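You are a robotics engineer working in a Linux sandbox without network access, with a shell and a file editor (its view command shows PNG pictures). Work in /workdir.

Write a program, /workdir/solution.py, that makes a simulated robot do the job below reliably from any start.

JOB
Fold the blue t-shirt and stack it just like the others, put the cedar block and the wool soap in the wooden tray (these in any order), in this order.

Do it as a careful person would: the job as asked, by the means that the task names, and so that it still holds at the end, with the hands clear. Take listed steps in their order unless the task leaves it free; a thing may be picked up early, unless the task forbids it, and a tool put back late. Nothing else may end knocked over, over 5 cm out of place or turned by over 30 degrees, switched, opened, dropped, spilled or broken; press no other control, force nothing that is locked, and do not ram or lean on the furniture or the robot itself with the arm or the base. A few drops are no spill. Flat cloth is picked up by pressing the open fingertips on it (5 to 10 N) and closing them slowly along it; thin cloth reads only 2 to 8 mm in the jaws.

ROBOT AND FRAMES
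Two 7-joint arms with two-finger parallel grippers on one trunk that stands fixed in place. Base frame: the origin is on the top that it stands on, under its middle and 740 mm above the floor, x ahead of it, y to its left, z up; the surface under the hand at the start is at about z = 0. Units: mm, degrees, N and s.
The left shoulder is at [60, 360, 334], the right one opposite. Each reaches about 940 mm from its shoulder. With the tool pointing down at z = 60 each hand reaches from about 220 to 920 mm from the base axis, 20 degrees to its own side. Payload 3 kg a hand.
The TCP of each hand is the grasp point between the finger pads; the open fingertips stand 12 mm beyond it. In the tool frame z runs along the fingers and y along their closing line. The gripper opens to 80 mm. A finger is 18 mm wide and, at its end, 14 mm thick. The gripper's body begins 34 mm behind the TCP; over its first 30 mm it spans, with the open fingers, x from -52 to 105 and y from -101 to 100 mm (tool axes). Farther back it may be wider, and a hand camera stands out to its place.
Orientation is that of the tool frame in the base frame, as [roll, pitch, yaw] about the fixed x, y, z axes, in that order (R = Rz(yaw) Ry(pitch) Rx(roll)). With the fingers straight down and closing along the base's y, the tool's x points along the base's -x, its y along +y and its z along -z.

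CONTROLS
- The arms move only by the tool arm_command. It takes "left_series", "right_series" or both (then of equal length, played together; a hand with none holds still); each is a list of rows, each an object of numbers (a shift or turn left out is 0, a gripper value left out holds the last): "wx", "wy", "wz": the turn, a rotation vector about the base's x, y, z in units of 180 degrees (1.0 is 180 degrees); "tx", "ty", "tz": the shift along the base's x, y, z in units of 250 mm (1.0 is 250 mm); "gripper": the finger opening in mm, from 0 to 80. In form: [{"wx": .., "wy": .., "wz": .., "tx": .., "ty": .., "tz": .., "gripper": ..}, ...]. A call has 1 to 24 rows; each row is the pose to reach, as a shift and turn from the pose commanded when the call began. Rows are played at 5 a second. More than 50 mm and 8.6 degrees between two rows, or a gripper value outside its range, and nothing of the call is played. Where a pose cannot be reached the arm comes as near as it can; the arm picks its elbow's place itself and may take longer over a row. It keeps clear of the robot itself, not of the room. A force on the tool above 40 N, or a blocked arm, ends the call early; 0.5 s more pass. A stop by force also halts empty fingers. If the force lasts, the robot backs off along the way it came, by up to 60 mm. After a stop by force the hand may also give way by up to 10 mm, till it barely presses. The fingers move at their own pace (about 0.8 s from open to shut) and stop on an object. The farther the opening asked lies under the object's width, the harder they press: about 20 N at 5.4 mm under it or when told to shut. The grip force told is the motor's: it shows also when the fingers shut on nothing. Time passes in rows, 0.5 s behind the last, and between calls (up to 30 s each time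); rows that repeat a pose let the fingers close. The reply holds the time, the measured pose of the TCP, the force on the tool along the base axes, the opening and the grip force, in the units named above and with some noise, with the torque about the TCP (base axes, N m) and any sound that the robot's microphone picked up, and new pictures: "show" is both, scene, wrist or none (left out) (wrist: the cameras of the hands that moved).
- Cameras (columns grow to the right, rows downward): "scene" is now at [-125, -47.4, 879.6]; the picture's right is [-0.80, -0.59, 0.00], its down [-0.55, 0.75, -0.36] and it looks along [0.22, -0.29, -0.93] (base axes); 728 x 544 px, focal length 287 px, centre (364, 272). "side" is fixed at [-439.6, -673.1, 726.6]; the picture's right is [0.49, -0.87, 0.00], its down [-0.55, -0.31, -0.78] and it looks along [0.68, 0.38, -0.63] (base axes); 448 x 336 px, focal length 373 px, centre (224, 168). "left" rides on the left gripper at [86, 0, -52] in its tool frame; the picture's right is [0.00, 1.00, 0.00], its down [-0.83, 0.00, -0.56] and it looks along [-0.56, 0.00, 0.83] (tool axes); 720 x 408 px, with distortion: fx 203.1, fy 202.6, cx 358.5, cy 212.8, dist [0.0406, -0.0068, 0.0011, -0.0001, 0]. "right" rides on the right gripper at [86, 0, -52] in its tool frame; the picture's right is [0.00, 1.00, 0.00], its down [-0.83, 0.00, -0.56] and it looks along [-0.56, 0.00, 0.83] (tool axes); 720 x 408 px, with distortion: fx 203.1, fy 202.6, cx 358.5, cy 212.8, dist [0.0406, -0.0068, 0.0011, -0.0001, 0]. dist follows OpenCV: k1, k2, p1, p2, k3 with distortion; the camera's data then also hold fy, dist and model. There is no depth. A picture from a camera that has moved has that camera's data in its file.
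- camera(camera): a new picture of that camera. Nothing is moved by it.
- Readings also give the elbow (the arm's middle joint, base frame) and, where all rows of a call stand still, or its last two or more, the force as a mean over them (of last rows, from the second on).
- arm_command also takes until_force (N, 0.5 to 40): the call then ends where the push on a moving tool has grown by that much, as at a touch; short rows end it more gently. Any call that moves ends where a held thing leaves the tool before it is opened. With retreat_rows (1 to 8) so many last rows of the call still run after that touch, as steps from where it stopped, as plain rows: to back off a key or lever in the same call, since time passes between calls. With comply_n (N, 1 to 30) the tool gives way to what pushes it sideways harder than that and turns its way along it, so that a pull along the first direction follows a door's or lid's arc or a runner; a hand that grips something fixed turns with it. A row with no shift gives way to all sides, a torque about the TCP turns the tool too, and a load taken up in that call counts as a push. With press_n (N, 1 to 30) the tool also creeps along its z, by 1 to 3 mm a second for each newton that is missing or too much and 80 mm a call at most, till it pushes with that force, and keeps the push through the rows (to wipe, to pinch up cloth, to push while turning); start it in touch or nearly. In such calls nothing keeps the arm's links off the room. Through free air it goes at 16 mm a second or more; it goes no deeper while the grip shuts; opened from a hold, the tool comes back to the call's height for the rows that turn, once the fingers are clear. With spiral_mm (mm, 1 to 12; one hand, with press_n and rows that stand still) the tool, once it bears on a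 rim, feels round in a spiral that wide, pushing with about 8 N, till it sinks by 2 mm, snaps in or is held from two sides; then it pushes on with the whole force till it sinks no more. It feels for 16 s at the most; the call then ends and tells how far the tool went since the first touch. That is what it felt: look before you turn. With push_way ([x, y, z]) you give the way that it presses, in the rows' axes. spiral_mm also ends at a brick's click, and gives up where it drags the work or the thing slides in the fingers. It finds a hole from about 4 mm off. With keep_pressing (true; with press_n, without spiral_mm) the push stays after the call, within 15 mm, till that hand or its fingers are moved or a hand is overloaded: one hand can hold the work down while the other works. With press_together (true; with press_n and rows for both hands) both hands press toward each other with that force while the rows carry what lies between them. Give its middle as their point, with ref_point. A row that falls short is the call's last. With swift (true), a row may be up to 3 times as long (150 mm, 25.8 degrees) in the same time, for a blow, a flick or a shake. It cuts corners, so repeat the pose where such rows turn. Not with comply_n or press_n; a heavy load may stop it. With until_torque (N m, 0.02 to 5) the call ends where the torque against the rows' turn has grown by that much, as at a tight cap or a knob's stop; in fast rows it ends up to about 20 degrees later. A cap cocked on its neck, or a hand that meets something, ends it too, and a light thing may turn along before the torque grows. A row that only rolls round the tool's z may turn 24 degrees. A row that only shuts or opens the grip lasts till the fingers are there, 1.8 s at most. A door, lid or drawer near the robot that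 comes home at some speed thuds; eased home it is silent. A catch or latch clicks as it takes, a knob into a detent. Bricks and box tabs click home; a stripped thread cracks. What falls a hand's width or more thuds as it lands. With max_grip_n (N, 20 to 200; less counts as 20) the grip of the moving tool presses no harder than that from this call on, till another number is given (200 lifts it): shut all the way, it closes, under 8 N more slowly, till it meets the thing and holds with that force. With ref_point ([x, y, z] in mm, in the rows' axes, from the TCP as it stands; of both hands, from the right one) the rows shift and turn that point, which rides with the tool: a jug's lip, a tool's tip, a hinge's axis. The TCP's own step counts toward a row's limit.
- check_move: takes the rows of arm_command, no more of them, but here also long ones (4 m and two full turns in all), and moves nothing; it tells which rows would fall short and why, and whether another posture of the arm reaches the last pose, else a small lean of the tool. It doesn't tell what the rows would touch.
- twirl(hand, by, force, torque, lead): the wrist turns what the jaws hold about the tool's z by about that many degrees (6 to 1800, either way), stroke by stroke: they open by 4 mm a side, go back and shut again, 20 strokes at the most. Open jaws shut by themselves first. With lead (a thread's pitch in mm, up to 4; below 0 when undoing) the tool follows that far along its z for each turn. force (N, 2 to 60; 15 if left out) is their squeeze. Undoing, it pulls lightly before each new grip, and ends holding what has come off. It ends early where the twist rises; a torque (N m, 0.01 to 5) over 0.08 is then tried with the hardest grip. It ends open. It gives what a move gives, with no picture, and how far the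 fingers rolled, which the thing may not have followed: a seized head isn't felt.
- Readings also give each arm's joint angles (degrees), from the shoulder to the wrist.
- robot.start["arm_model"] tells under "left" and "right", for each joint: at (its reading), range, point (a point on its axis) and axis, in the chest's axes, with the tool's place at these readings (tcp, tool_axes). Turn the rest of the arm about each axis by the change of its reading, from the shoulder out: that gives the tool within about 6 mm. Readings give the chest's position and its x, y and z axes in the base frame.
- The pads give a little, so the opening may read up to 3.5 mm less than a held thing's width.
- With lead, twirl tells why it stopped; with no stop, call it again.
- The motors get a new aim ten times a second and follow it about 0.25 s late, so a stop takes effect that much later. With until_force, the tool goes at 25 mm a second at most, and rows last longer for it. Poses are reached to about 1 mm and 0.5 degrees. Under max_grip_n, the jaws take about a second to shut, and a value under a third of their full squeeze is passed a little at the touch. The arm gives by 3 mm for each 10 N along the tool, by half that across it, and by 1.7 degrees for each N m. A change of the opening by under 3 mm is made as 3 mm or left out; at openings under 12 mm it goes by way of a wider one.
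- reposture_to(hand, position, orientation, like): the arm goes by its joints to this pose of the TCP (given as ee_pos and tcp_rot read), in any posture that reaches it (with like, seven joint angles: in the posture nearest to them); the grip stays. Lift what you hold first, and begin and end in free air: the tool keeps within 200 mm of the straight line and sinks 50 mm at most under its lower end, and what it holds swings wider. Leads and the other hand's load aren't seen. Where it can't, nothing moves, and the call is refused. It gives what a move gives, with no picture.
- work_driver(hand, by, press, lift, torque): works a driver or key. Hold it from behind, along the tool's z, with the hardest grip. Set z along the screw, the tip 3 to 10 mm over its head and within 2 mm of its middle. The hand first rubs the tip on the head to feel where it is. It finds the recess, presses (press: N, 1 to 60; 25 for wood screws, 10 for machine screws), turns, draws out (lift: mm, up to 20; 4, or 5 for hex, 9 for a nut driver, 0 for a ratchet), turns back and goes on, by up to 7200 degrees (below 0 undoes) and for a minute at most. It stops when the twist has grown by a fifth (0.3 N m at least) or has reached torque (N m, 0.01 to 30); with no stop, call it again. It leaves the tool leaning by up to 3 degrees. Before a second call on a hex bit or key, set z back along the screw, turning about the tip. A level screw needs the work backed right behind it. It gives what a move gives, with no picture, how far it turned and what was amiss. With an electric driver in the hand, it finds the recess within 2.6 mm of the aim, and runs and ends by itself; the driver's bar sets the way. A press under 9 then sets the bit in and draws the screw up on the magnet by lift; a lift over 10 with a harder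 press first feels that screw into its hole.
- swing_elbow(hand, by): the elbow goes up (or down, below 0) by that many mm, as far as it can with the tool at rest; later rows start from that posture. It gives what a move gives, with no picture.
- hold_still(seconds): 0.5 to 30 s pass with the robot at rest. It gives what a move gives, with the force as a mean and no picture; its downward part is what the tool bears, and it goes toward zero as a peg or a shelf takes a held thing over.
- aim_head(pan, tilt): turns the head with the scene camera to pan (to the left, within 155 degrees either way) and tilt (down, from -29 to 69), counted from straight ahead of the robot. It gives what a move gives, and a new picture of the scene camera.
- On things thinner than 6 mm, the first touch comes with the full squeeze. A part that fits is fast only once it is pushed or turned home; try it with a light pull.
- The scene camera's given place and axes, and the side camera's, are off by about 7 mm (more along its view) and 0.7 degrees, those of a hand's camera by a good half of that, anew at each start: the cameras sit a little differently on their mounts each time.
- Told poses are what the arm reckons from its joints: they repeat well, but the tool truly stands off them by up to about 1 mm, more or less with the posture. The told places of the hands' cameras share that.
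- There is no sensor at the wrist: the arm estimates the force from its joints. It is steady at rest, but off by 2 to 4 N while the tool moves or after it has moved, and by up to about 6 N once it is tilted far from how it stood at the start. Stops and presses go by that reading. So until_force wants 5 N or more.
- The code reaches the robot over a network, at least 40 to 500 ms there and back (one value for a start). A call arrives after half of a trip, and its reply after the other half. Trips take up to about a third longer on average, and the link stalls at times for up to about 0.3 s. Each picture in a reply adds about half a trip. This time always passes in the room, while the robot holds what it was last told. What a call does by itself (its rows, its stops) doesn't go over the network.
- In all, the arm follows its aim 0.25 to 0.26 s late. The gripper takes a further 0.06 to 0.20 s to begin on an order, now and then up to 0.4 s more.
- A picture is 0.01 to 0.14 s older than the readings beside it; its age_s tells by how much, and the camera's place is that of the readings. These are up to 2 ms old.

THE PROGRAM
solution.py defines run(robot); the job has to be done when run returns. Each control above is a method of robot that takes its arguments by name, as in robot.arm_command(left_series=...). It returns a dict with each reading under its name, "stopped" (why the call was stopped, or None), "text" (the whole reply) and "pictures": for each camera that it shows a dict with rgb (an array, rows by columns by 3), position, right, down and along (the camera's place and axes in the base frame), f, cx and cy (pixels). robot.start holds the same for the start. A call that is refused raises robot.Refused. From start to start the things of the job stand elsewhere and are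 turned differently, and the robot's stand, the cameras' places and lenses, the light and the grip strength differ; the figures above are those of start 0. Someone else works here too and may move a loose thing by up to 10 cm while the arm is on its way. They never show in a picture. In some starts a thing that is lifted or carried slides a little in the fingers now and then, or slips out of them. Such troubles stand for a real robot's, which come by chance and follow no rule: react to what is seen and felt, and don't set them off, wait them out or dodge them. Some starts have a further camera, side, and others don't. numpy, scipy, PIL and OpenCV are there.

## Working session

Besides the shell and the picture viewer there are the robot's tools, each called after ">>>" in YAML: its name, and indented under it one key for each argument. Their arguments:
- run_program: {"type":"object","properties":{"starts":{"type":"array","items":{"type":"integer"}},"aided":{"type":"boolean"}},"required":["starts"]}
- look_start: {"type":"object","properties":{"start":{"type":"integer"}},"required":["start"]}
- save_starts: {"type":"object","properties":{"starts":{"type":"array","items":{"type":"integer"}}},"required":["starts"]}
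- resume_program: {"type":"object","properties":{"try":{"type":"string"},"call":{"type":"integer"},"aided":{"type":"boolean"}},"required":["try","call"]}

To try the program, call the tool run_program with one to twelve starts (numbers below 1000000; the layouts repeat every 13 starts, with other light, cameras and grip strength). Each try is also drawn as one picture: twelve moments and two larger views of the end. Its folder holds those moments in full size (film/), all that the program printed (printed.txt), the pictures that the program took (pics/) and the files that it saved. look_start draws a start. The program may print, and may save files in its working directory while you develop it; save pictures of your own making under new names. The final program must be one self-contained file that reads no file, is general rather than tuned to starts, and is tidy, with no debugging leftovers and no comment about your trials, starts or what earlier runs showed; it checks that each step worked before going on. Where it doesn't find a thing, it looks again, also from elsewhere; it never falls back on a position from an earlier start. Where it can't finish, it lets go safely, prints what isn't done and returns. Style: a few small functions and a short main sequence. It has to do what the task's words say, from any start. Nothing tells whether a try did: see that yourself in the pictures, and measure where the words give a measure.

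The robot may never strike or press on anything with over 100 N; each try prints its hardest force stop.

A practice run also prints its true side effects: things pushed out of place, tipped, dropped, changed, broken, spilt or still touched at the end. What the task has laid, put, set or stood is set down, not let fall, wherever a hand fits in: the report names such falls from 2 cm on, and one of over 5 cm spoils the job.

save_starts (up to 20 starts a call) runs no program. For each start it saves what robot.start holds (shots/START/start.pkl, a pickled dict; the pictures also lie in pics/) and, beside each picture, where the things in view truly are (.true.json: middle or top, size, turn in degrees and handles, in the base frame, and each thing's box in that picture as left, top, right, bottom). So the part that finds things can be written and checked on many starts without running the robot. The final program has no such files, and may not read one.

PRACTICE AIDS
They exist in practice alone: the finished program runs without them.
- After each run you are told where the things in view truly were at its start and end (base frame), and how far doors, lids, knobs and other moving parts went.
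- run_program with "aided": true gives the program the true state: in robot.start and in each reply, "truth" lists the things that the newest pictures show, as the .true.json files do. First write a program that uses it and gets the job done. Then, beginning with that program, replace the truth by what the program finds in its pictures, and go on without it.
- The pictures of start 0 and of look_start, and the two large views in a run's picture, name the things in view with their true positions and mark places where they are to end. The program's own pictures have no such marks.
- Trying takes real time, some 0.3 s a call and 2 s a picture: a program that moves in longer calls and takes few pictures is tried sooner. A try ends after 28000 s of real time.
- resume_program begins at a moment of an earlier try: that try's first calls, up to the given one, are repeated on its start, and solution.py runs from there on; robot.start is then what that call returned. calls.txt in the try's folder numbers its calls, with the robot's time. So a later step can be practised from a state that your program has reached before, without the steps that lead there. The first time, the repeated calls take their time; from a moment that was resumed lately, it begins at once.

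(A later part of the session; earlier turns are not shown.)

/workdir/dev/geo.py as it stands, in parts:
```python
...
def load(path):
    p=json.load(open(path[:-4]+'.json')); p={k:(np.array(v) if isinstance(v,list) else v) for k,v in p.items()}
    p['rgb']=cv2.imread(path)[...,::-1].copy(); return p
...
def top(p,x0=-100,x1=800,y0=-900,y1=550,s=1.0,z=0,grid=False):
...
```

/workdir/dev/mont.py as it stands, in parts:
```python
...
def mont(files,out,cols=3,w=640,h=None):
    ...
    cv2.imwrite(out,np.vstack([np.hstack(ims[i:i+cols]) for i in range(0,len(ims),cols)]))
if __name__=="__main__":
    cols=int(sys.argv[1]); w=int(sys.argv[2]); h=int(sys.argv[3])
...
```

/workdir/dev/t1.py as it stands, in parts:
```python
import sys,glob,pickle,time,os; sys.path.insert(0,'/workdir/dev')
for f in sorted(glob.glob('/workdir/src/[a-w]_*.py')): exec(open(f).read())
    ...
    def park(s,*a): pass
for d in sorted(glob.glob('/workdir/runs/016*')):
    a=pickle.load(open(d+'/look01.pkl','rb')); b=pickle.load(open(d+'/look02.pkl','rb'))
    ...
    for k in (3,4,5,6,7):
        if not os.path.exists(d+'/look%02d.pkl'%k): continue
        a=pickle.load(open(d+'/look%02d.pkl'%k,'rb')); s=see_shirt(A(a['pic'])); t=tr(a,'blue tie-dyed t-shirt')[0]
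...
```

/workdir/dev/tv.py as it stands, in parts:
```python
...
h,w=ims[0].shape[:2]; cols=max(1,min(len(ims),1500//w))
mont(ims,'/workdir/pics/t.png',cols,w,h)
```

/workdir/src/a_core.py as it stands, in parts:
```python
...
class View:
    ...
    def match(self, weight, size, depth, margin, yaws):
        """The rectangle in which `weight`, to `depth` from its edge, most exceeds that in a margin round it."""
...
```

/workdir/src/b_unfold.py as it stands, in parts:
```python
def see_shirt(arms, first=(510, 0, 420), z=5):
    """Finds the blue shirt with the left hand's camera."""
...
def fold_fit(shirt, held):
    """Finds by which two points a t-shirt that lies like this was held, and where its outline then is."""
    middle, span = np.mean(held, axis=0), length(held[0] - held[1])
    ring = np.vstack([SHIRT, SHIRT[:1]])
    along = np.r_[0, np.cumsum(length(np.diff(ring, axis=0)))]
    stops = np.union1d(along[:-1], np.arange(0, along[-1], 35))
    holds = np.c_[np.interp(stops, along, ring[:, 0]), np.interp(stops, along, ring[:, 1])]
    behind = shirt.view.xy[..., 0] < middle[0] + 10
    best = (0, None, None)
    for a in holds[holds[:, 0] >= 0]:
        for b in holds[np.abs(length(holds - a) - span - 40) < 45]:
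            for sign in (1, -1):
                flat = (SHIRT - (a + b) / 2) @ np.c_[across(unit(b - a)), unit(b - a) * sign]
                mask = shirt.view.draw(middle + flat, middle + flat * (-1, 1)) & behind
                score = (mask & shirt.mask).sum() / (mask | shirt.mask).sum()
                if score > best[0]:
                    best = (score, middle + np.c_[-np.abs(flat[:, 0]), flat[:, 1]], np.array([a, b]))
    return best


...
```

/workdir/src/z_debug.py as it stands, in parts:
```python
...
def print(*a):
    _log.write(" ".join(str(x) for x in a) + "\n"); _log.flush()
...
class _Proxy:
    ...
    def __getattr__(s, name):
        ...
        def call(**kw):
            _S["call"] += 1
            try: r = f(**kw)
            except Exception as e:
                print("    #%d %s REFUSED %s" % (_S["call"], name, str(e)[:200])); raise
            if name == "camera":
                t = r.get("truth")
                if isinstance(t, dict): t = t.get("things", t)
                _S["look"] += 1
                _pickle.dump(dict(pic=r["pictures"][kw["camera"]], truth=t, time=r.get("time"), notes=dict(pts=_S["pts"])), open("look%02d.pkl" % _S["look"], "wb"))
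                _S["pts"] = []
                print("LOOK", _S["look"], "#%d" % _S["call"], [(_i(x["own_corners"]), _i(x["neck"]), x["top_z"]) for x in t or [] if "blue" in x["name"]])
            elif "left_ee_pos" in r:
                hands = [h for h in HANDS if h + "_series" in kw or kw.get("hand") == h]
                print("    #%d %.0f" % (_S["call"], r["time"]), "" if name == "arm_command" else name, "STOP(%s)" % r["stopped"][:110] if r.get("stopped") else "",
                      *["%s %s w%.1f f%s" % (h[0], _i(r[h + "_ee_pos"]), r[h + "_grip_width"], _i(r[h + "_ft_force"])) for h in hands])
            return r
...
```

>>> run_program:
  starts: [40,41,42,43,44,45]
  aided: true

```text
start 40: the program ran to its end; ended at 257 s after 103 calls; force stops 0; side effects: none; picture: runs/017_start40/film.png
truly, at the start (base frame, mm): blue tie-dyed t-shirt middle [172.0, -134.0, 32.0], its own corners (two of the hem, then the upper outer ends) [[251.0, -129.0, 1.0], [179.0, -139.0, 1.0], [123.0, -36.0, 1.0], [227.0, -211.0, 1.0]], the middle of its top edge [88.0, -112.0, 5.0], 21% lying open; cedar block middle [299.0, -473.0, 10.0], turned -111.0 degrees; market tray top [120.0, -618.0, 6.0], turned -90.0 degrees; wool soap middle [399.0, -484.0, 10.0], turned -97.0 degrees; folded teal t-shirt middle [116.0, -582.0, 37.0], turned -89.0 degrees; folded purple t-shirt middle [124.0, -580.0, 16.0], turned -90.0 degrees
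truly, at the end (base frame, mm): blue tie-dyed t-shirt middle [373.0, 0.0, 8.0], its own corners (two of the hem, then the upper outer ends) [[568.0, 136.0, 9.0], [548.0, -173.0, 16.0], [312.0, -212.0, 6.0], [313.0, 254.0, 4.0]], the middle of its top edge [236.0, 19.0, 2.0], 71% lying open; cedar block middle [299.0, -473.0, 10.0], turned -111.0 degrees; market tray top [120.0, -618.0, 6.0], turned -90.0 degrees; wool soap middle [399.0, -484.0, 10.0], turned -97.0 degrees; folded teal t-shirt middle [116.0, -582.0, 37.0], turned -89.0 degrees; folded purple t-shirt middle [124.0, -580.0, 16.0], turned -90.0 degrees; wooden tray middle [120.0, -618.0, 11.0], turned -90.0 degrees

start 41: the program ran to its end; ended at 416 s after 168 calls; force stops 0; side effects: market tray was pushed out of place; picture: runs/017_start41/film.png
truly, at the start (base frame, mm): blue tie-dyed t-shirt middle [172.0, -134.0, 32.0], its own corners (two of the hem, then the upper outer ends) [[251.0, -129.0, 1.0], [179.0, -139.0, 1.0], [123.0, -36.0, 1.0], [227.0, -211.0, 1.0]], the middle of its top edge [88.0, -112.0, 5.0], 21% lying open; cedar block middle [311.0, -460.0, 10.0], turned -95.0 degrees; wool soap middle [369.0, -469.0, 10.0], turned -97.0 degrees; folded teal t-shirt middle [114.0, -611.0, 37.0], turned -95.0 degrees; folded purple t-shirt middle [122.0, -614.0, 16.0], turned -96.0 degrees
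truly, at the end (base frame, mm): blue tie-dyed t-shirt middle [480.0, -231.0, 62.0], its own corners (two of the hem, then the upper outer ends) [[407.0, -146.0, 49.0], [417.0, -277.0, 49.0], [509.0, -326.0, 51.0], [544.0, -204.0, 51.0]], the middle of its top edge [509.0, -208.0, 49.0], 34% lying open; cedar block middle [590.0, -597.0, 10.0], turned -90.0 degrees; market tray top [471.0, -266.0, 6.0], turned -94.0 degrees; wool soap middle [593.0, -698.0, 10.0], turned -92.0 degrees; folded teal t-shirt middle [470.0, -230.0, 37.0], turned -93.0 degrees; wooden tray middle [471.0, -266.0, 11.0], turned -94.0 degrees; folded purple t-shirt middle [477.0, -232.0, 16.0], turned -94.0 degrees

start 42: the program ran to its end; ended at 439 s after 163 calls; force stops 0; side effects: dyed tee is still touched; picture: runs/017_start42/film.png
truly, at the start (base frame, mm): blue tie-dyed t-shirt middle [172.0, -134.0, 32.0], its own corners (two of the hem, then the upper outer ends) [[251.0, -129.0, 1.0], [179.0, -139.0, 1.0], [123.0, -36.0, 1.0], [227.0, -211.0, 1.0]], the middle of its top edge [88.0, -112.0, 5.0], 21% lying open; cedar block middle [285.0, -465.0, 10.0], turned -95.0 degrees; market tray top [107.0, -652.0, 6.0], turned -90.0 degrees; wool soap middle [362.0, -466.0, 10.0], turned -104.0 degrees; folded teal t-shirt middle [103.0, -616.0, 37.0], turned -89.0 degrees; folded purple t-shirt middle [111.0, -614.0, 16.0], turned -90.0 degrees; wooden tray middle [107.0, -652.0, 11.0], turned -90.0 degrees
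truly, at the end (base frame, mm): blue tie-dyed t-shirt middle [408.0, 29.0, 12.0], its own corners (two of the hem, then the upper outer ends) [[555.0, 15.0, 14.0], [561.0, -49.0, 25.0], [385.0, 48.0, 33.0], [279.0, 4.0, 16.0]], the middle of its top edge [262.0, 65.0, 3.0], 42% lying open; cedar block middle [285.0, -465.0, 10.0], turned -95.0 degrees; market tray top [107.0, -652.0, 6.0], turned -90.0 degrees; wool soap middle [362.0, -466.0, 10.0], turned -104.0 degrees

start 43: the program ran to its end; ended at 362 s after 151 calls; force stops 0; side effects: none; picture: runs/017_start43/film.png
truly, at the start (base frame, mm): blue tie-dyed t-shirt middle [172.0, -134.0, 32.0], its own corners (two of the hem, then the upper outer ends) [[251.0, -129.0, 1.0], [179.0, -139.0, 1.0], [123.0, -36.0, 1.0], [227.0, -211.0, 1.0]], the middle of its top edge [88.0, -112.0, 5.0], 21% lying open; cedar block middle [284.0, -443.0, 10.0], turned -92.0 degrees; market tray top [103.0, -666.0, 6.0], turned -91.0 degrees; wool soap middle [370.0, -481.0, 10.0], turned -69.0 degrees
truly, at the end (base frame, mm): blue tie-dyed t-shirt middle [367.0, 13.0, 16.0], its own corners (two of the hem, then the upper outer ends) [[396.0, 30.0, 24.0], [400.0, -2.0, 24.0], [357.0, 54.0, 37.0], [282.0, -31.0, 21.0]], the middle of its top edge [247.0, 21.0, 3.0], 28% lying open; cedar block middle [284.0, -443.0, 10.0], turned -92.0 degrees; market tray top [103.0, -666.0, 6.0], turned -91.0 degrees; wool soap middle [370.0, -481.0, 10.0], turned -69.0 degrees; folded teal t-shirt middle [100.0, -631.0, 37.0], turned -90.0 degrees; folded purple t-shirt middle [107.0, -630.0, 16.0], turned -91.0 degrees; wooden tray middle [103.0, -666.0, 11.0], turned -91.0 degrees

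start 44: the program ran to its end; ended at 254 s after 103 calls; force stops 0; side effects: none; picture: runs/017_start44/film.png
truly, at the start (base frame, mm): blue tie-dyed t-shirt middle [172.0, -134.0, 32.0], its own corners (two of the hem, then the upper outer ends) [[251.0, -129.0, 1.0], [179.0, -139.0, 1.0], [123.0, -36.0, 1.0], [227.0, -211.0, 1.0]], the middle of its top edge [88.0, -112.0, 5.0], 21% lying open; cedar block middle [296.0, -481.0, 10.0], turned -96.0 degrees; market tray top [106.0, -631.0, 6.0], turned -89.0 degrees; wool soap middle [400.0, -459.0, 10.0], turned -89.0 degrees; folded teal t-shirt middle [102.0, -595.0, 37.0], turned -89.0 degrees; folded purple t-shirt middle [110.0, -593.0, 16.0], turned -90.0 degrees
truly, at the end (base frame, mm): blue tie-dyed t-shirt middle [379.0, -3.0, 7.0], its own corners (two of the hem, then the upper outer ends) [[545.0, 197.0, 13.0], [593.0, -113.0, 17.0], [323.0, -260.0, 8.0], [307.0, 199.0, 1.0]], the middle of its top edge [236.0, -35.0, 2.0], 74% lying open; cedar block middle [296.0, -481.0, 10.0], turned -96.0 degrees; market tray top [106.0, -631.0, 6.0], turned -89.0 degrees; wool soap middle [400.0, -459.0, 10.0], turned -89.0 degrees; folded teal t-shirt middle [102.0, -595.0, 37.0], turned -89.0 degrees; folded purple t-shirt middle [110.0, -593.0, 16.0], turned -90.0 degrees

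start 45: the program ran to its end; ended at 503 s after 204 calls; force stops 0; side effects: none; picture: runs/017_start45/film.png
truly, at the start (base frame, mm): blue tie-dyed t-shirt middle [172.0, -134.0, 32.0], its own corners (two of the hem, then the upper outer ends) [[251.0, -129.0, 1.0], [179.0, -139.0, 1.0], [123.0, -36.0, 1.0], [227.0, -211.0, 1.0]], the middle of its top edge [88.0, -112.0, 5.0], 21% lying open; cedar block middle [302.0, -465.0, 10.0], turned -86.0 degrees; market tray top [117.0, -648.0, 6.0], turned -90.0 degrees; wool soap middle [366.0, -440.0, 10.0], turned -105.0 degrees; folded teal t-shirt middle [113.0, -612.0, 37.0], turned -89.0 degrees; folded purple t-shirt middle [121.0, -611.0, 16.0], turned -90.0 degrees
truly, at the end (base frame, mm): blue tie-dyed t-shirt middle [449.0, -49.0, 12.0], its own corners (two of the hem, then the upper outer ends) [[514.0, 178.0, 2.0], [419.0, 43.0, 39.0], [421.0, -321.0, 15.0], [385.0, 92.0, 8.0]], the middle of its top edge [465.0, -98.0, 2.0], 40% lying open; cedar block middle [302.0, -465.0, 10.0], turned -86.0 degrees; market tray top [117.0, -648.0, 6.0], turned -90.0 degrees; wool soap middle [366.0, -440.0, 10.0], turned -105.0 degrees; folded teal t-shirt middle [113.0, -612.0, 37.0], turned -89.0 degrees; folded purple t-shirt middle [121.0, -611.0, 16.0], turned -90.0 degrees
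```

```bash
cd /workdir; for s in 40 41 42 43 44 45; do echo == $s; grep -E "TROUBLE|STOP|SHORT|Error|Trouble|REFUSED" runs/017_start$s/log.txt | grep -v "changed by as much" | cut -c1-200; done; cat > dev/looks.py <<'EOF'
"""looks.py glob-of-run-dirs first last [cell] [cols]: montage of rectified looks with truth"""
import sys,glob,pickle,os; sys.path.insert(0,'/workdir/dev')
from geo import *; from mont import mont
def tile(f,box=(150,700,-350,350),s=2.4,z=5):
    d=pickle.load(open(f,'rb')); x0,x1,y0,y1=box
    im=top(d['pic'],x0,x1,y0,y1,s,z)[...,::-1].copy()
    px=lambda p:(int((y1-p[1])/s),int((x1-p[0])/s))
    for t in d['truth'] or []:
        if 'blue' in t['name']:
            for i,c in enumerate(t['own_corners']): cv2.circle(im,px(c),2,(0,255,255) if i<2 else (0,0,255),-1)
            cv2.circle(im,px(t['neck']),2,(0,255,0),-1)
    g=f[:-6]+'%02d.pkl'%(int(f[-6:-4])+1)
    if os.path.exists(g):
        for p in pickle.load(open(g,'rb'))['notes'].get('pts',[]): cv2.drawMarker(im,px(p),(255,255,0),cv2.MARKER_CROSS,8,1)
    cv2.putText(im,f.split('/')[-2].split('start')[1]+'/'+f[-6:-4],(2,12),0,0.45,(0,0,0),1)
    return im
if __name__=='__main__':
    dirs=[d for g in sys.argv[1].split(',') for d in sorted(glob.glob('/workdir/runs/'+g))]; a,b=int(sys.argv[2]),int(sys.argv[3]); s=float(sys.argv[4]) if len(sys.argv)>4 else 2.6
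    ims=[]; n=b-a+1
    cols=int(sys.argv[5]) if len(sys.argv)>5 else None
    for d in dirs:
        for k in range(a,b+1):
            f=d+'/look%02d.pkl'%k
            if os.path.exists(f): ims.append(tile(f,s=s))
            elif not cols: ims.append(np.zeros((10,10,3),np.uint8))
    h,w=max(i.shape[0] for i in ims),max(i.shape[1] for i in ims)
    mont(ims,'/workdir/pics/t.png',cols or n*max(1,1600//(n*w)),w,h)
EOF
python3 dev/looks.py '017*' 3 18 3.6 9
```

```text
== 40
    SHORT want [[316, 250, 128], [316, -257, 128]] [[-14, 4, 25, 174, -37, 3, -41], [-16, 4, 26, 174, -39, 3, -42]]
    SHORT want [[316, -258, 170]] [[-16, 4, 26, 174, -39, 3, -42]]
    SHORT want [[510, 0, 420]] [[-14, 4, 25, 174, -37, 3, -41]]
< TROUBLE see_shirt a move was cut short: out of reach
< TROUBLE fold a move was cut short: out of reach
    raise Trouble("a move was cut short: %s" % (self.reading["stopped"] or "out of reach"))
<run_path>.Trouble: a move was cut short: out of reach
== 41
    SHORT want [[334, 271, 128], [320, -265, 128]] [[-13, 3, 24, 174, -19, 4, -60], [-15, 4, 23, 174, -38, 3, -42]]
    SHORT want [[320, -266, 170]] [[-15, 4, 23, 174, -38, 3, -42]]
    SHORT want [[349, -150, 188], [339, -289, 188]] [[46, 24, 13, 125, -32, 24, -7], [18, -5, -26, 173, -80, -3, -13]]
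    SHORT want [[500, -266, 330]] [[18, -5, -26, 173, -80, -2, -13]]
< TROUBLE see_tray a move was cut short: out of reach
    raise Trouble("a move was cut short: %s" % (self.reading["stopped"] or "out of reach"))
<run_path>.Trouble: a move was cut short: out of reach
== 42
    SHORT want [[341, 264, 128], [333, -268, 128]] [[-1, 0, 20, 173, 1, 7, -73], [-28, 2, 41, 174, -16, 5, -60]]
    SHORT want [[333, -269, 170]] [[-40, 2, 54, 174, -16, 5, -59]]
    SHORT want [[559, -36, 134], [366, 65, 134]] [[-16, 78, 68, 98, -80, 66, 66], [28, 32, 21, 131, -30, 22, 86]]
< TROUBLE scoop the fingers missed the cloth's edge
< TROUBLE fold_in_half the fingers missed the cloth's edge
< TROUBLE fold the fingers missed the cloth's edge
    raise Trouble("the fingers missed the cloth's edge")
<run_path>.Trouble: the fingers missed the cloth's edge
== 43
    SHORT want [[320, -61, 134], [550, 13, 134]] [[23, 20, 32, 137, -24, 28, 72], [14, 34, 24, 112, -21, 38, 54]]
    SHORT want [[550, 13, 170], [320, -61, 170]] [[13, 29, 25, 112, -18, 42, 53], [23, 20, 33, 137, -23, 28, 72]]
    SHORT want [[288, -438, 50]] [[34, -35, -68, 174, -53, 48, 19]]
< TROUBLE pick a move was cut short: out of reach
    raise Trouble("a move was cut short: %s" % (self.reading["stopped"] or "out of reach"))
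<run_path>.Trouble: a move was cut short: out of reach
== 44
    SHORT want [[304, 264, 128], [325, -268, 128]] [[-3, 6, 8, 174, -53, 1, -29], [65, 6, -32, 172, 46, 5, -105]]
    SHORT want [[510, 0, 420]] [[-10, 5, 16, 174, -51, 2, -30]]
< TROUBLE see_shirt a move was cut short: out of reach
< TROUBLE fold a move was cut short: out of reach
    raise Trouble("a move was cut short: %s" % (self.reading["stopped"] or "out of reach"))
<run_path>.Trouble: a move was cut short: out of reach
== 45
< TROUBLE open_out the shirt could not be laid flat
< TROUBLE fold the shirt could not be laid flat
    raise Trouble("the shirt could not be laid flat")
<run_path>.Trouble: the shirt could not be laid flat
```

View /workdir/pics/t.png

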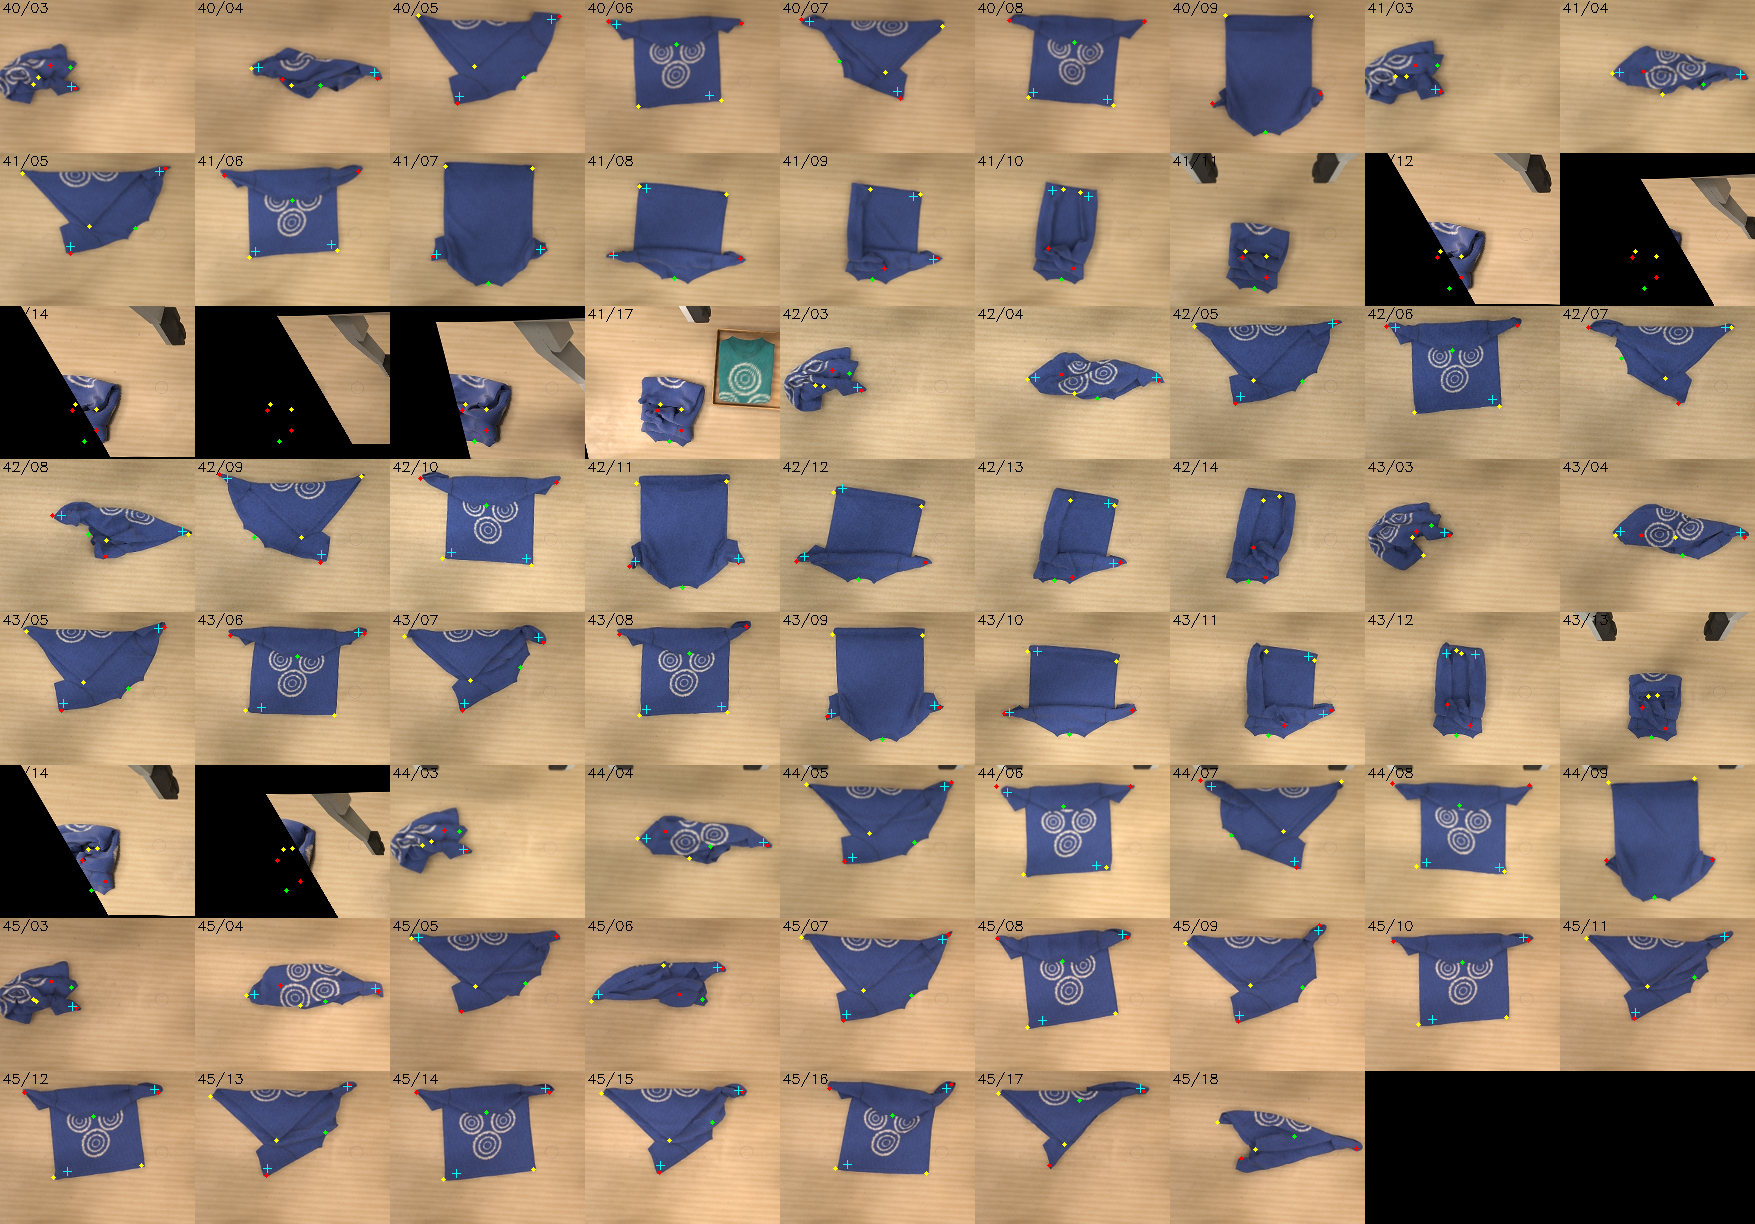

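```bash
cd /workdir; grep -E "^(>|<) (fold_fit|pull_taut)" runs/017_start45/log.txt | grep "^<" | head -12; sed -n '/> stretch_sleeves/,$p' runs/017_start41/log.txt | cut -c1-190 | head -130; python3 dev/looks.py '017_start41' 7 11 1.7 3
```

```text
< pull_taut 486
< fold_fit (0.824,arr,[[160, 15], [-117, 410]])
< pull_taut 486
< fold_fit (0.867,arr,[[238, 340], [-160, 40]])
< pull_taut 486
< fold_fit (0.731,arr,[[238, 340], [-130, 0]])
< pull_taut 486
< fold_fit (0.779,arr,[[160, 50], [-238, 340]])
< pull_taut 486
< fold_fit (0.77,arr,[[140, 0], [-238, 339]])
< pull_taut 486
< fold_fit (0.74,arr,[[200, 363], [-160, 40]])
> stretch_sleeves  Layout<shirt=Shirt<centre=[454, -1] print_area=0> frame=Frame<centre=[660, -6] yaw=-1.45 axes=[[1, 0], [0, 1]]> length=433> 
> pinch  {left:((333,182),R),right:((354,-191),R)} 40 
    #68 179   l [333, 181, 49] w40.0 f[0, -2, 0] r [354, -190, 49] w40.5 f[0, 0, -1]
    #69 181   l [334, 181, 15] w39.8 f[-2, 0, 4] r [354, -191, 16] w40.5 f[0, 1, 5]
    #70 186   l [334, 181, 15] w4.4 f[0, -1, 4] r [356, -191, 16] w6.0 f[0, 0, 5]
    #71 188   l [332, 188, 50] w4.4 f[-1, -2, -2] r [322, -184, 50] w5.1 f[0, 0, -2]
> pull_taut  [327, 3] 50 -1.45 
    #72 191  STOP(stopped in row 2 (left hand): the force on the tool changed by as much as was asked; the commanded pose now li) l [333, 247, 50] w4.4 f[-2, -6, -1] r [322, -242, 50] w5.1 f
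< pull_taut 476
    #73 193   l [333, 242, 19] w4.4 f[-2, -5, 1] r [320, -235, 18] w5.1 f[0, 3, 0]
    #74 195   l [334, 272, 61] w18.4 f[-1, 0, -2] r [320, -266, 55] w18.2 f[0, 1, -1]
    SHORT want [[334, 271, 128], [320, -265, 128]] [[-13, 3, 24, 174, -19, 4, -60], [-15, 4, 23, 174, -38, 3, -42]]
> see_shirt  
    #75 196   r [320, -266, 55] w18.2 f[0, 1, -1]
    SHORT want [[320, -266, 170]] [[-15, 4, 23, 174, -38, 3, -42]]
    #76 198 reposture_to  r [430, -480, 300] w18.2 f[-1, 1, -1]
    #77 202   l [510, 0, 420] w79.8 f[0, -3, 0]
LOOK 8 #78 [([[580, 154, 18], [549, -158, 16], [320, -211, 13], [334, 255, 5]], [248, 29, 2], 32.0)]
    #79 205 reposture_to  l [430, 480, 300] w79.8 f[0, -1, 0]
< see_shirt Shirt<centre=[417, 11] print_area=0>
  layout Frame<centre=[580, -3] yaw=-6.08 axes=[[1, 0], [0, 1]]> len 341 widths [314, 312, 311, 309, 308, 308] print 0.0 sleeves [-275, 243] [-242, -244]
> fold_side  Shirt<centre=[417, 11] print_area=0> Frame<centre=[580, -3] yaw=-6.08 axes=[[1, 0], [0, 1]]> left 
> scoop  {left:([332, 246],R,[0, 1]),right:([572, 130],R,[0, 1])} 
    #80 208   l [334, 268, 144] w41.9 f[-2, -1, 0]
    #81 212   r [574, 153, 144] w42.1 f[0, 0, -2]
    #82 214   l [334, 268, 49] w41.9 f[-1, -1, 0] r [575, 153, 50] w42.1 f[0, 0, -2]
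    #83 215   l [334, 268, 17] w41.9 f[-3, -1, 12] r [575, 153, 16] w42.1 f[-1, -1, 2]
    #84 217   l [333, 249, 17] w1.8 f[0, 4, 11] r [573, 133, 16] w2.3 f[0, 2, 3]
    #85 218   l [333, 249, 17] w1.8 f[0, 4, 10] r [573, 133, 16] w2.3 f[0, 2, 3]
    #86 222   l [304, -14, 24] w1.6 f[-2, -2, 2] r [564, 50, 24] w2.3 f[0, 0, 0]
    #87 224   l [301, -43, 134] w25.8 f[-2, 0, -1] r [561, 19, 134] w26.5 f[0, 1, -1]
    #88 225   l [301, -43, 170] w25.8 f[-1, -2, -2] r [560, 20, 170] w26.5 f[0, 0, -2]
    #89 228 reposture_to  r [430, -480, 300] w26.5 f[0, 1, -1]
    #90 231 reposture_to  l [430, 480, 300] w25.8 f[1, -2, -1]
> see_shirt  
    #91 234   l [510, 0, 420] w80.0 f[0, -1, 0]
LOOK 9 #92 [([[569, 26, 14], [551, -155, 15], [322, -217, 11], [285, -27, 9]], [244, 17, 2], 49.0)]
    #93 237 reposture_to  l [430, 480, 300] w80.0 f[-1, -1, 0]
< see_shirt Shirt<centre=[412, -24] print_area=0>
> fold_side  Shirt<centre=[412, -24] print_area=0> Frame<centre=[580, -3] yaw=-6.08 axes=[[1, 0], [0, 1]]> right 
> scoop  {right:([318, -204],R,[0, -1]),left:([544, -131],R,[0, -1])} 
    #94 240   r [315, -227, 144] w42.3 f[0, 0, -2]
    #95 244   l [543, -154, 144] w42.1 f[-2, -2, -2]
    #96 247   l [543, -154, 50] w42.1 f[-2, -1, 0] r [316, -226, 49] w42.3 f[0, 0, 0]
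    #97 249   l [542, -154, 16] w42.1 f[-1, -1, 3] r [316, -226, 16] w42.3 f[-1, 0, 6]
    #98 251   l [544, -134, 16] w2.3 f[-2, -5, 2] r [318, -207, 16] w2.3 f[0, -2, 7]
    #99 252   l [544, -134, 16] w2.3 f[-2, -5, 2] r [318, -207, 16] w2.3 f[0, -2, 7]
    #100 256   l [553, -51, 24] w2.3 f[-1, 0, 2] r [348, 67, 27] w2.3 f[-1, -1, 8]
    #101 258   l [556, -22, 134] w26.5 f[-2, -2, -2] r [350, 97, 134] w26.2 f[1, 1, -2]
    #102 259   l [556, -22, 170] w26.5 f[-1, -1, -1] r [350, 96, 170] w26.2 f[0, 1, -2]
    #103 262 reposture_to  l [430, 480, 300] w26.5 f[-2, 0, -1]
    #104 266 reposture_to  r [430, -480, 300] w26.2 f[0, 0, -1]
> see_shirt  
    #105 269   l [510, 0, 420] w80.0 f[-1, -1, -1]
LOOK 10 #106 [([[568, 32, 14], [558, -30, 17], [355, 87, 40], [285, -3, 8]], [245, 40, 2], 51.0)]
    #107 272 reposture_to  l [430, 480, 300] w80.0 f[0, -2, 0]
< see_shirt Shirt<centre=[418, 27] print_area=0>
  layout Frame<centre=[579, 2] yaw=-8.62 axes=[[1, 0], [0, 1]]> len 341 widths [190, 195, 197, 201, 202, 199, 190, 179, 165, 176, 109] print 0.0 sleeves [-310, 91] [-314, -86]
> fold_in_half  Layout<shirt=Shirt<centre=[418, 27] print_area=0> frame=Frame<centre=[579, 2] yaw=-8.62 axes=[[1, 0], [0, 1]]> length=341> 
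> scoop  {left:((563,71.3),R,[1, 0]),right:((544,-60.3),R,[1, 0])} 15 
    #108 276   l [586, 69, 146] w42.1 f[-2, -1, 0]
    #109 280   r [566, -64, 146] w42.3 f[0, 0, -1]
    #110 282   l [585, 68, 50] w42.1 f[-1, 0, -2] r [566, -64, 51] w42.3 f[-1, 0, 0]
    #111 283   l [586, 68, 17] w42.1 f[-1, -2, 6] r [566, -64, 18] w42.3 f[0, -2, 4]
    #112 285   l [566, 70, 18] w2.5 f[1, -1, 5] r [546, -61, 18] w2.8 f[3, 0, 3]
    #113 286   l [566, 70, 18] w2.5 f[0, -1, 5] r [546, -61, 18] w2.8 f[3, 0, 3]
    #114 290   l [400, 96, 38] w2.3 f[-1, -1, 0] r [381, -37, 38] w2.8 f[0, 0, -1]
    #115 293   l [360, 102, 148] w26.5 f[-2, -2, -1] r [340, -30, 148] w25.8 f[0, 0, -2]
> see_shirt  (430,0,300) 12 
    #116 294   r [341, -30, 171] w25.8 f[0, 0, -2]
    #117 296 reposture_to  r [430, -480, 301] w25.8 f[1, 1, -2]
    #118 299   l [430, 0, 300] w80.0 f[-2, 0, -3]
LOOK 11 #119 [([[344, 77, 13], [327, 3, 19], [325, 90, 40], [253, 3, 9]], [213, 47, 2], 51.0)]
    #120 302 reposture_to  l [431, 479, 300] w80.0 f[-2, 0, -2]
< see_shirt Shirt<centre=[332, 39] print_area=884>
  layout Frame<centre=[442, 19] yaw=-10.8 axes=[[1, 0], [0, 1]]> len 235 widths [205, 203, 200, 190, 179] print 884.0 sleeves [-205, 86] [-207, -90]
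< fold Layout<shirt=Shirt<centre=[332, 39] print_area=884> frame=Frame<centre=[442, 19] yaw=-10.8 axes=[[1, 0], [0, 1]]> length=235>
> pick  cedar block (380,-470) 
    #121 304   r [380, -470, 260] w79.6 f[2, 0, -1]
LOOK 12 #122 [([[344, 77, 13], [327, 3, 19], [325, 90, 40], [253, 3, 9]], [213, 47, 2], 51.0)]
> things_in pic (380,-470) 
< things_in {cedar block:Frame<centre=[312, -460] yaw=85 axes=[[0, 1], [-1, 0]]>,wool soap:Frame<centre=[368, -469] yaw=80 axes=[[0, 1], [-1, 0]]>}
    #123 306   r [312, -459, 129] w79.6 f[0, 0, -1]
LOOK 13 #124 [([[344, 77, 13], [327, 3, 19], [325, 90, 40], [253, 3, 9]], [213, 47, 2], 51.0)]
> things_in pic [312, -460] 
< things_in {cedar block:Frame<centre=[312, -460] yaw=85 axes=[[0, 1], [-1, 0]]>,wool soap:Frame<centre=[370, -471] yaw=85 axes=[[0, 1], [-1, 0]]>}
    #125 310   r [312, -461, 49] w75.7 f[0, 1, -1]
    #126 312   r [312, -460, 18] w75.7 f[0, 0, 0]
    #127 314   r [312, -460, 18] w49.2 f[0, 1, 0]
> carry  ((590,-600)) 0 0 30 
    #128 317   r [590, -600, 47] w49.2 f[-2, 0, -2]
    #129 319   r [590, -600, 17] w49.2 f[0, -1, -1]
    #130 320   r [590, -600, 17] w65.1 f[0, -1, -1]
    #131 322   r [590, -599, 149] w65.1 f[0, 0, -1]
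< carry True
> pick  wool soap (380,-470) 
    #132 324   r [380, -469, 259] w80.0 f[1, -1, -1]
LOOK 14 #133 [([[344, 77, 13], [327, 3, 19], [325, 90, 40], [253, 3, 9]], [213, 47, 2], 51.0)]
> things_in pic (380,-470) 
< things_in {wool soap:Frame<centre=[366, -470] yaw=85 axes=[[0, 1], [-1, 0]]>}
    #134 326   r [366, -470, 130] w80.0 f[0, 0, -2]
LOOK 15 #135 [([[344, 77, 13], [327, 3, 19], [325, 90, 40], [253, 3, 9]], [213, 47, 2], 51.0)]
> things_in pic [366, -470] 
< things_in {wool soap:Frame<centre=[367, -471] yaw=85 axes=[[0, 1], [-1, 0]]>}
    #136 328   r [367, -471, 49] w80.0 f[0, 0, -2]
    #137 329   r [367, -471, 17] w80.0 f[0, 0, -1]
    #138 331   r [367, -471, 17] w55.9 f[0, 0, -1]
> carry  ((590,-700)) 0 0 30 
    #139 335   r [590, -700, 46] w55.9 f[0, 0, -1]
    #140 337   r [590, -699, 18] w55.9 f[0, -1, -1]
    #141 338   r [590, -699, 18] w72.0 f[0, -1, 0]
    #142 339   r [590, -699, 150] w72.0 f[0, 1, -1]
< carry True
> see_tray  (150,-620) 
    #143 342   r [211, -619, 329] w79.8 f[2, -1, -1]
LOOK 16 #144 [([[344, 77, 13], [327, 3, 19], [325, 90, 40], [253, 3, 9]], [213, 47, 2], 51.0)]
< see_tray (Frame<centre=[115, -648] yaw=-5 axes=[[1, 0], [0, 1]]>,pic)
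> slide_tray  Frame<centre=[115, -648] yaw=-5 axes=[[1, 0], [0, 1]]> ((130,-648),(320,-648),(340,-450),(474,-264)) 
    #145 351   r [238, -758, 55] w35.6 f[0, 0, -1]
    #146 353   r [238, -758, 23] w35.6 f[1, 0, -1]
    #147 354   r [237, -757, 23] w5.8 f[0, 0, 0]
    #148 359   r [454, -652, 23] w5.8 f[-1, 0, -1]
    #149 365   r [597, -374, 23] w5.8 f[-1, -1, -1]
    #150 366   r [597, -374, 23] w25.8 f[0, -1, -2]
    #151 367   r [596, -374, 200] w25.8 f[1, 0, -2]
> see_tray  (474,-264) 
    #152 371   r [500, -264, 330] w80.0 f[1, 0, -2]
LOOK 17 #153 [([[344, 77, 13], [327, 3, 19], [325, 90, 40], [253, 3, 9]], [213, 47, 2], 51.0)]
< see_tray (Frame<centre=[472, -266] yaw=-4 axes=[[1, 0], [0, 1]]>,pic)
> extent pic Frame<centre=[472, -266] yaw=-4 axes=[[1, 0], [0, 1]]> 40 is_cloth 
```

View /workdir/pics/t.png

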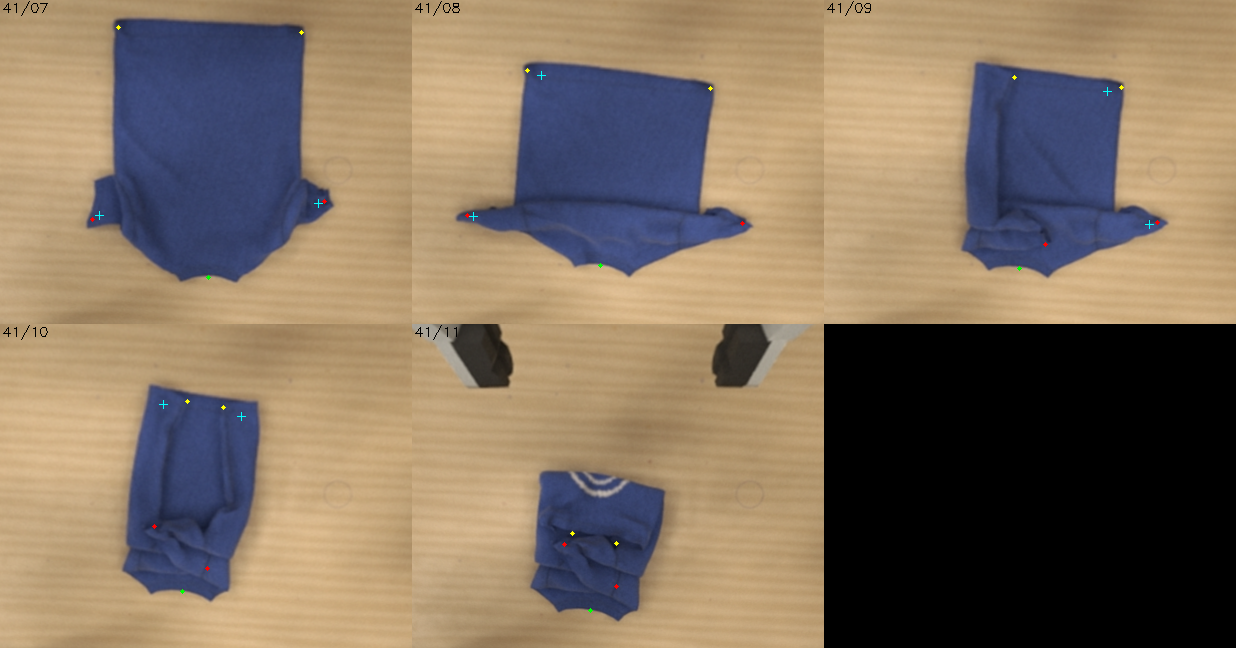

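```bash
cd /workdir; cat > dev/fit.py <<'EOF'
import sys,glob,pickle,time,os,re; sys.path.insert(0,'/workdir/dev')
for f in sorted(glob.glob('/workdir/src/[a-w]_*.py')): exec(open(f).read())
np.set_printoptions(precision=0,suppress=True)
class A:
    def __init__(s,p): s.p=p
    def look(s,*a,**k): return s.p
    def park(s,*a): pass
for d in sorted(glob.glob('/workdir/runs/'+sys.argv[1])):
    held=None
    for l in open(d+'/log.txt'):
        if l.startswith('< spread'): held=[np.array(eval(x)) for x in re.findall(r'\[.*?\]',l)]
        m=re.match(r'LOOK (\d+)',l)
        if m and held:
            a=pickle.load(open(d+'/look%02d.pkl'%int(m[1]),'rb')); s=see_shirt(A(a['pic']))
            c=np.array([t for t in a['truth'] if 'blue' in t['name']][0]['own_corners'])
            far=c[:,0]>570; true='hem' if far[:2].all() else 'slv' if far[2:].all() else 'diag' if far.sum()==2 else '?'
            t0=time.time(); sc,o,h=fold_fit(s,held)
            got='slv' if h[:,1].min()>200 else 'hem' if h[:,1].max()<60 else 'diag'
            print(d[-2:],m[1],true,got,'' if true==got else 'WRONG','%.2f'%sc,h.ravel(),'span',held[0][1]*2,'print',s.print_area,'%.1fs'%(time.time()-t0))
            held=None
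EOF
sed -i 's/np.abs(length(holds - a) - span - 40) < 45/np.abs(length(holds - a) - span - 20) < 65/' src/b_unfold.py; python3 dev/fit.py '017*'
```

```text
40 5 diag diag  0.84 [ 160.   15. -238.  340.] span 486 print 0.0 0.3s
40 6 slv slv  0.84 [ 226.  317. -222.  308.] span 478 print 11552.0 0.3s
40 7 diag diag  0.70 [ 200.  363. -160.   40.] span 486 print 1448.0 0.2s
40 8 slv slv  0.84 [ 210.  286. -222.  308.] span 472 print 9628.0 0.3s
40 9 hem hem  0.86 [ 160.   50. -160.   40.] span 298 print 0.0 0.6s
41 5 diag diag  0.86 [ 230.  345. -160.   40.] span 486 print 2076.0 0.4s
41 6 slv slv  0.86 [ 226.  317. -222.  308.] span 466 print 9756.0 0.5s
41 7 hem hem  0.86 [ 160.   50. -160.   40.] span 306 print 0.0 0.9s
42 5 diag diag  0.86 [ 160.   50. -209.  357.] span 486 print 2552.0 0.4s
42 6 slv slv  0.84 [ 226.  317. -206.  277.] span 478 print 9604.0 0.3s
42 7 diag diag  0.68 [ 160.   50. -178.  375.] span 486 print 2392.0 0.3s
42 9 diag diag  0.83 [ 230.  345. -160.   40.] span 486 print 2596.0 0.3s
42 10 slv slv  0.87 [ 226.  317. -222.  308.] span 462 print 8072.0 0.6s
42 11 hem diag WRONG 0.88 [ 160.   50. -160.   75.] span 296 print 0.0 0.8s
43 5 diag diag  0.86 [ 160.   50. -238.  340.] span 486 print 1780.0 0.4s
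43 6 slv slv  0.86 [ 226.  317. -222.  308.] span 486 print 8592.0 0.4s
43 7 diag diag  0.74 [ 160.   50. -140.  398.] span 486 print 1252.0 0.4s
43 8 slv slv  0.87 [ 210.  286. -222.  308.] span 448 print 9408.0 0.7s
43 9 hem diag WRONG 0.89 [ 160.   50. -160.   75.] span 296 print 0.0 0.8s
44 5 diag diag  0.82 [ 160.   15. -209.  357.] span 486 print 1028.0 0.4s
44 6 slv slv  0.84 [ 226.  317. -222.  308.] span 486 print 13816.0 0.4s
44 7 diag diag  0.77 [ 160.   50. -209.  357.] span 486 print 452.0 0.3s
44 8 slv slv  0.87 [ 226.  317. -222.  308.] span 468 print 12352.0 0.5s
44 9 hem hem  0.85 [ 160.   50. -160.   40.] span 288 print 0.0 1.0s
45 5 diag diag  0.83 [ 160.   50. -178.  375.] span 486 print 2112.0 0.4s
45 7 diag diag  0.87 [ 238.  340. -160.   40.] span 486 print 1520.0 0.4s
45 8 slv slv  0.83 [ 226.  317. -222.  308.] span 486 print 10780.0 0.4s
45 9 diag diag  0.79 [ 160.   50. -209.  357.] span 486 print 1288.0 0.4s
45 10 slv slv  0.90 [ 226.  317. -222.  308.] span 486 print 10416.0 0.4s
45 11 diag diag  0.74 [ 200.  363. -160.   40.] span 486 print 1372.0 0.4s
45 12 slv slv  0.85 [ 226.  317. -222.  308.] span 486 print 9800.0 0.4s
45 13 diag diag  0.76 [ 160.   50. -209.  357.] span 486 print 1220.0 0.4s
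45 14 slv slv  0.87 [ 226.  317. -222.  308.] span 486 print 11464.0 0.4s
45 15 diag diag  0.72 [ 200.  363. -160.   40.] span 486 print 1464.0 0.4s
45 16 slv slv  0.77 [ 210.  286. -238.  340.] span 480 print 8940.0 0.4s
45 17 diag diag  0.55 [ 46. 444. -25.   0.] span 486 print 1928.0 0.4s
```

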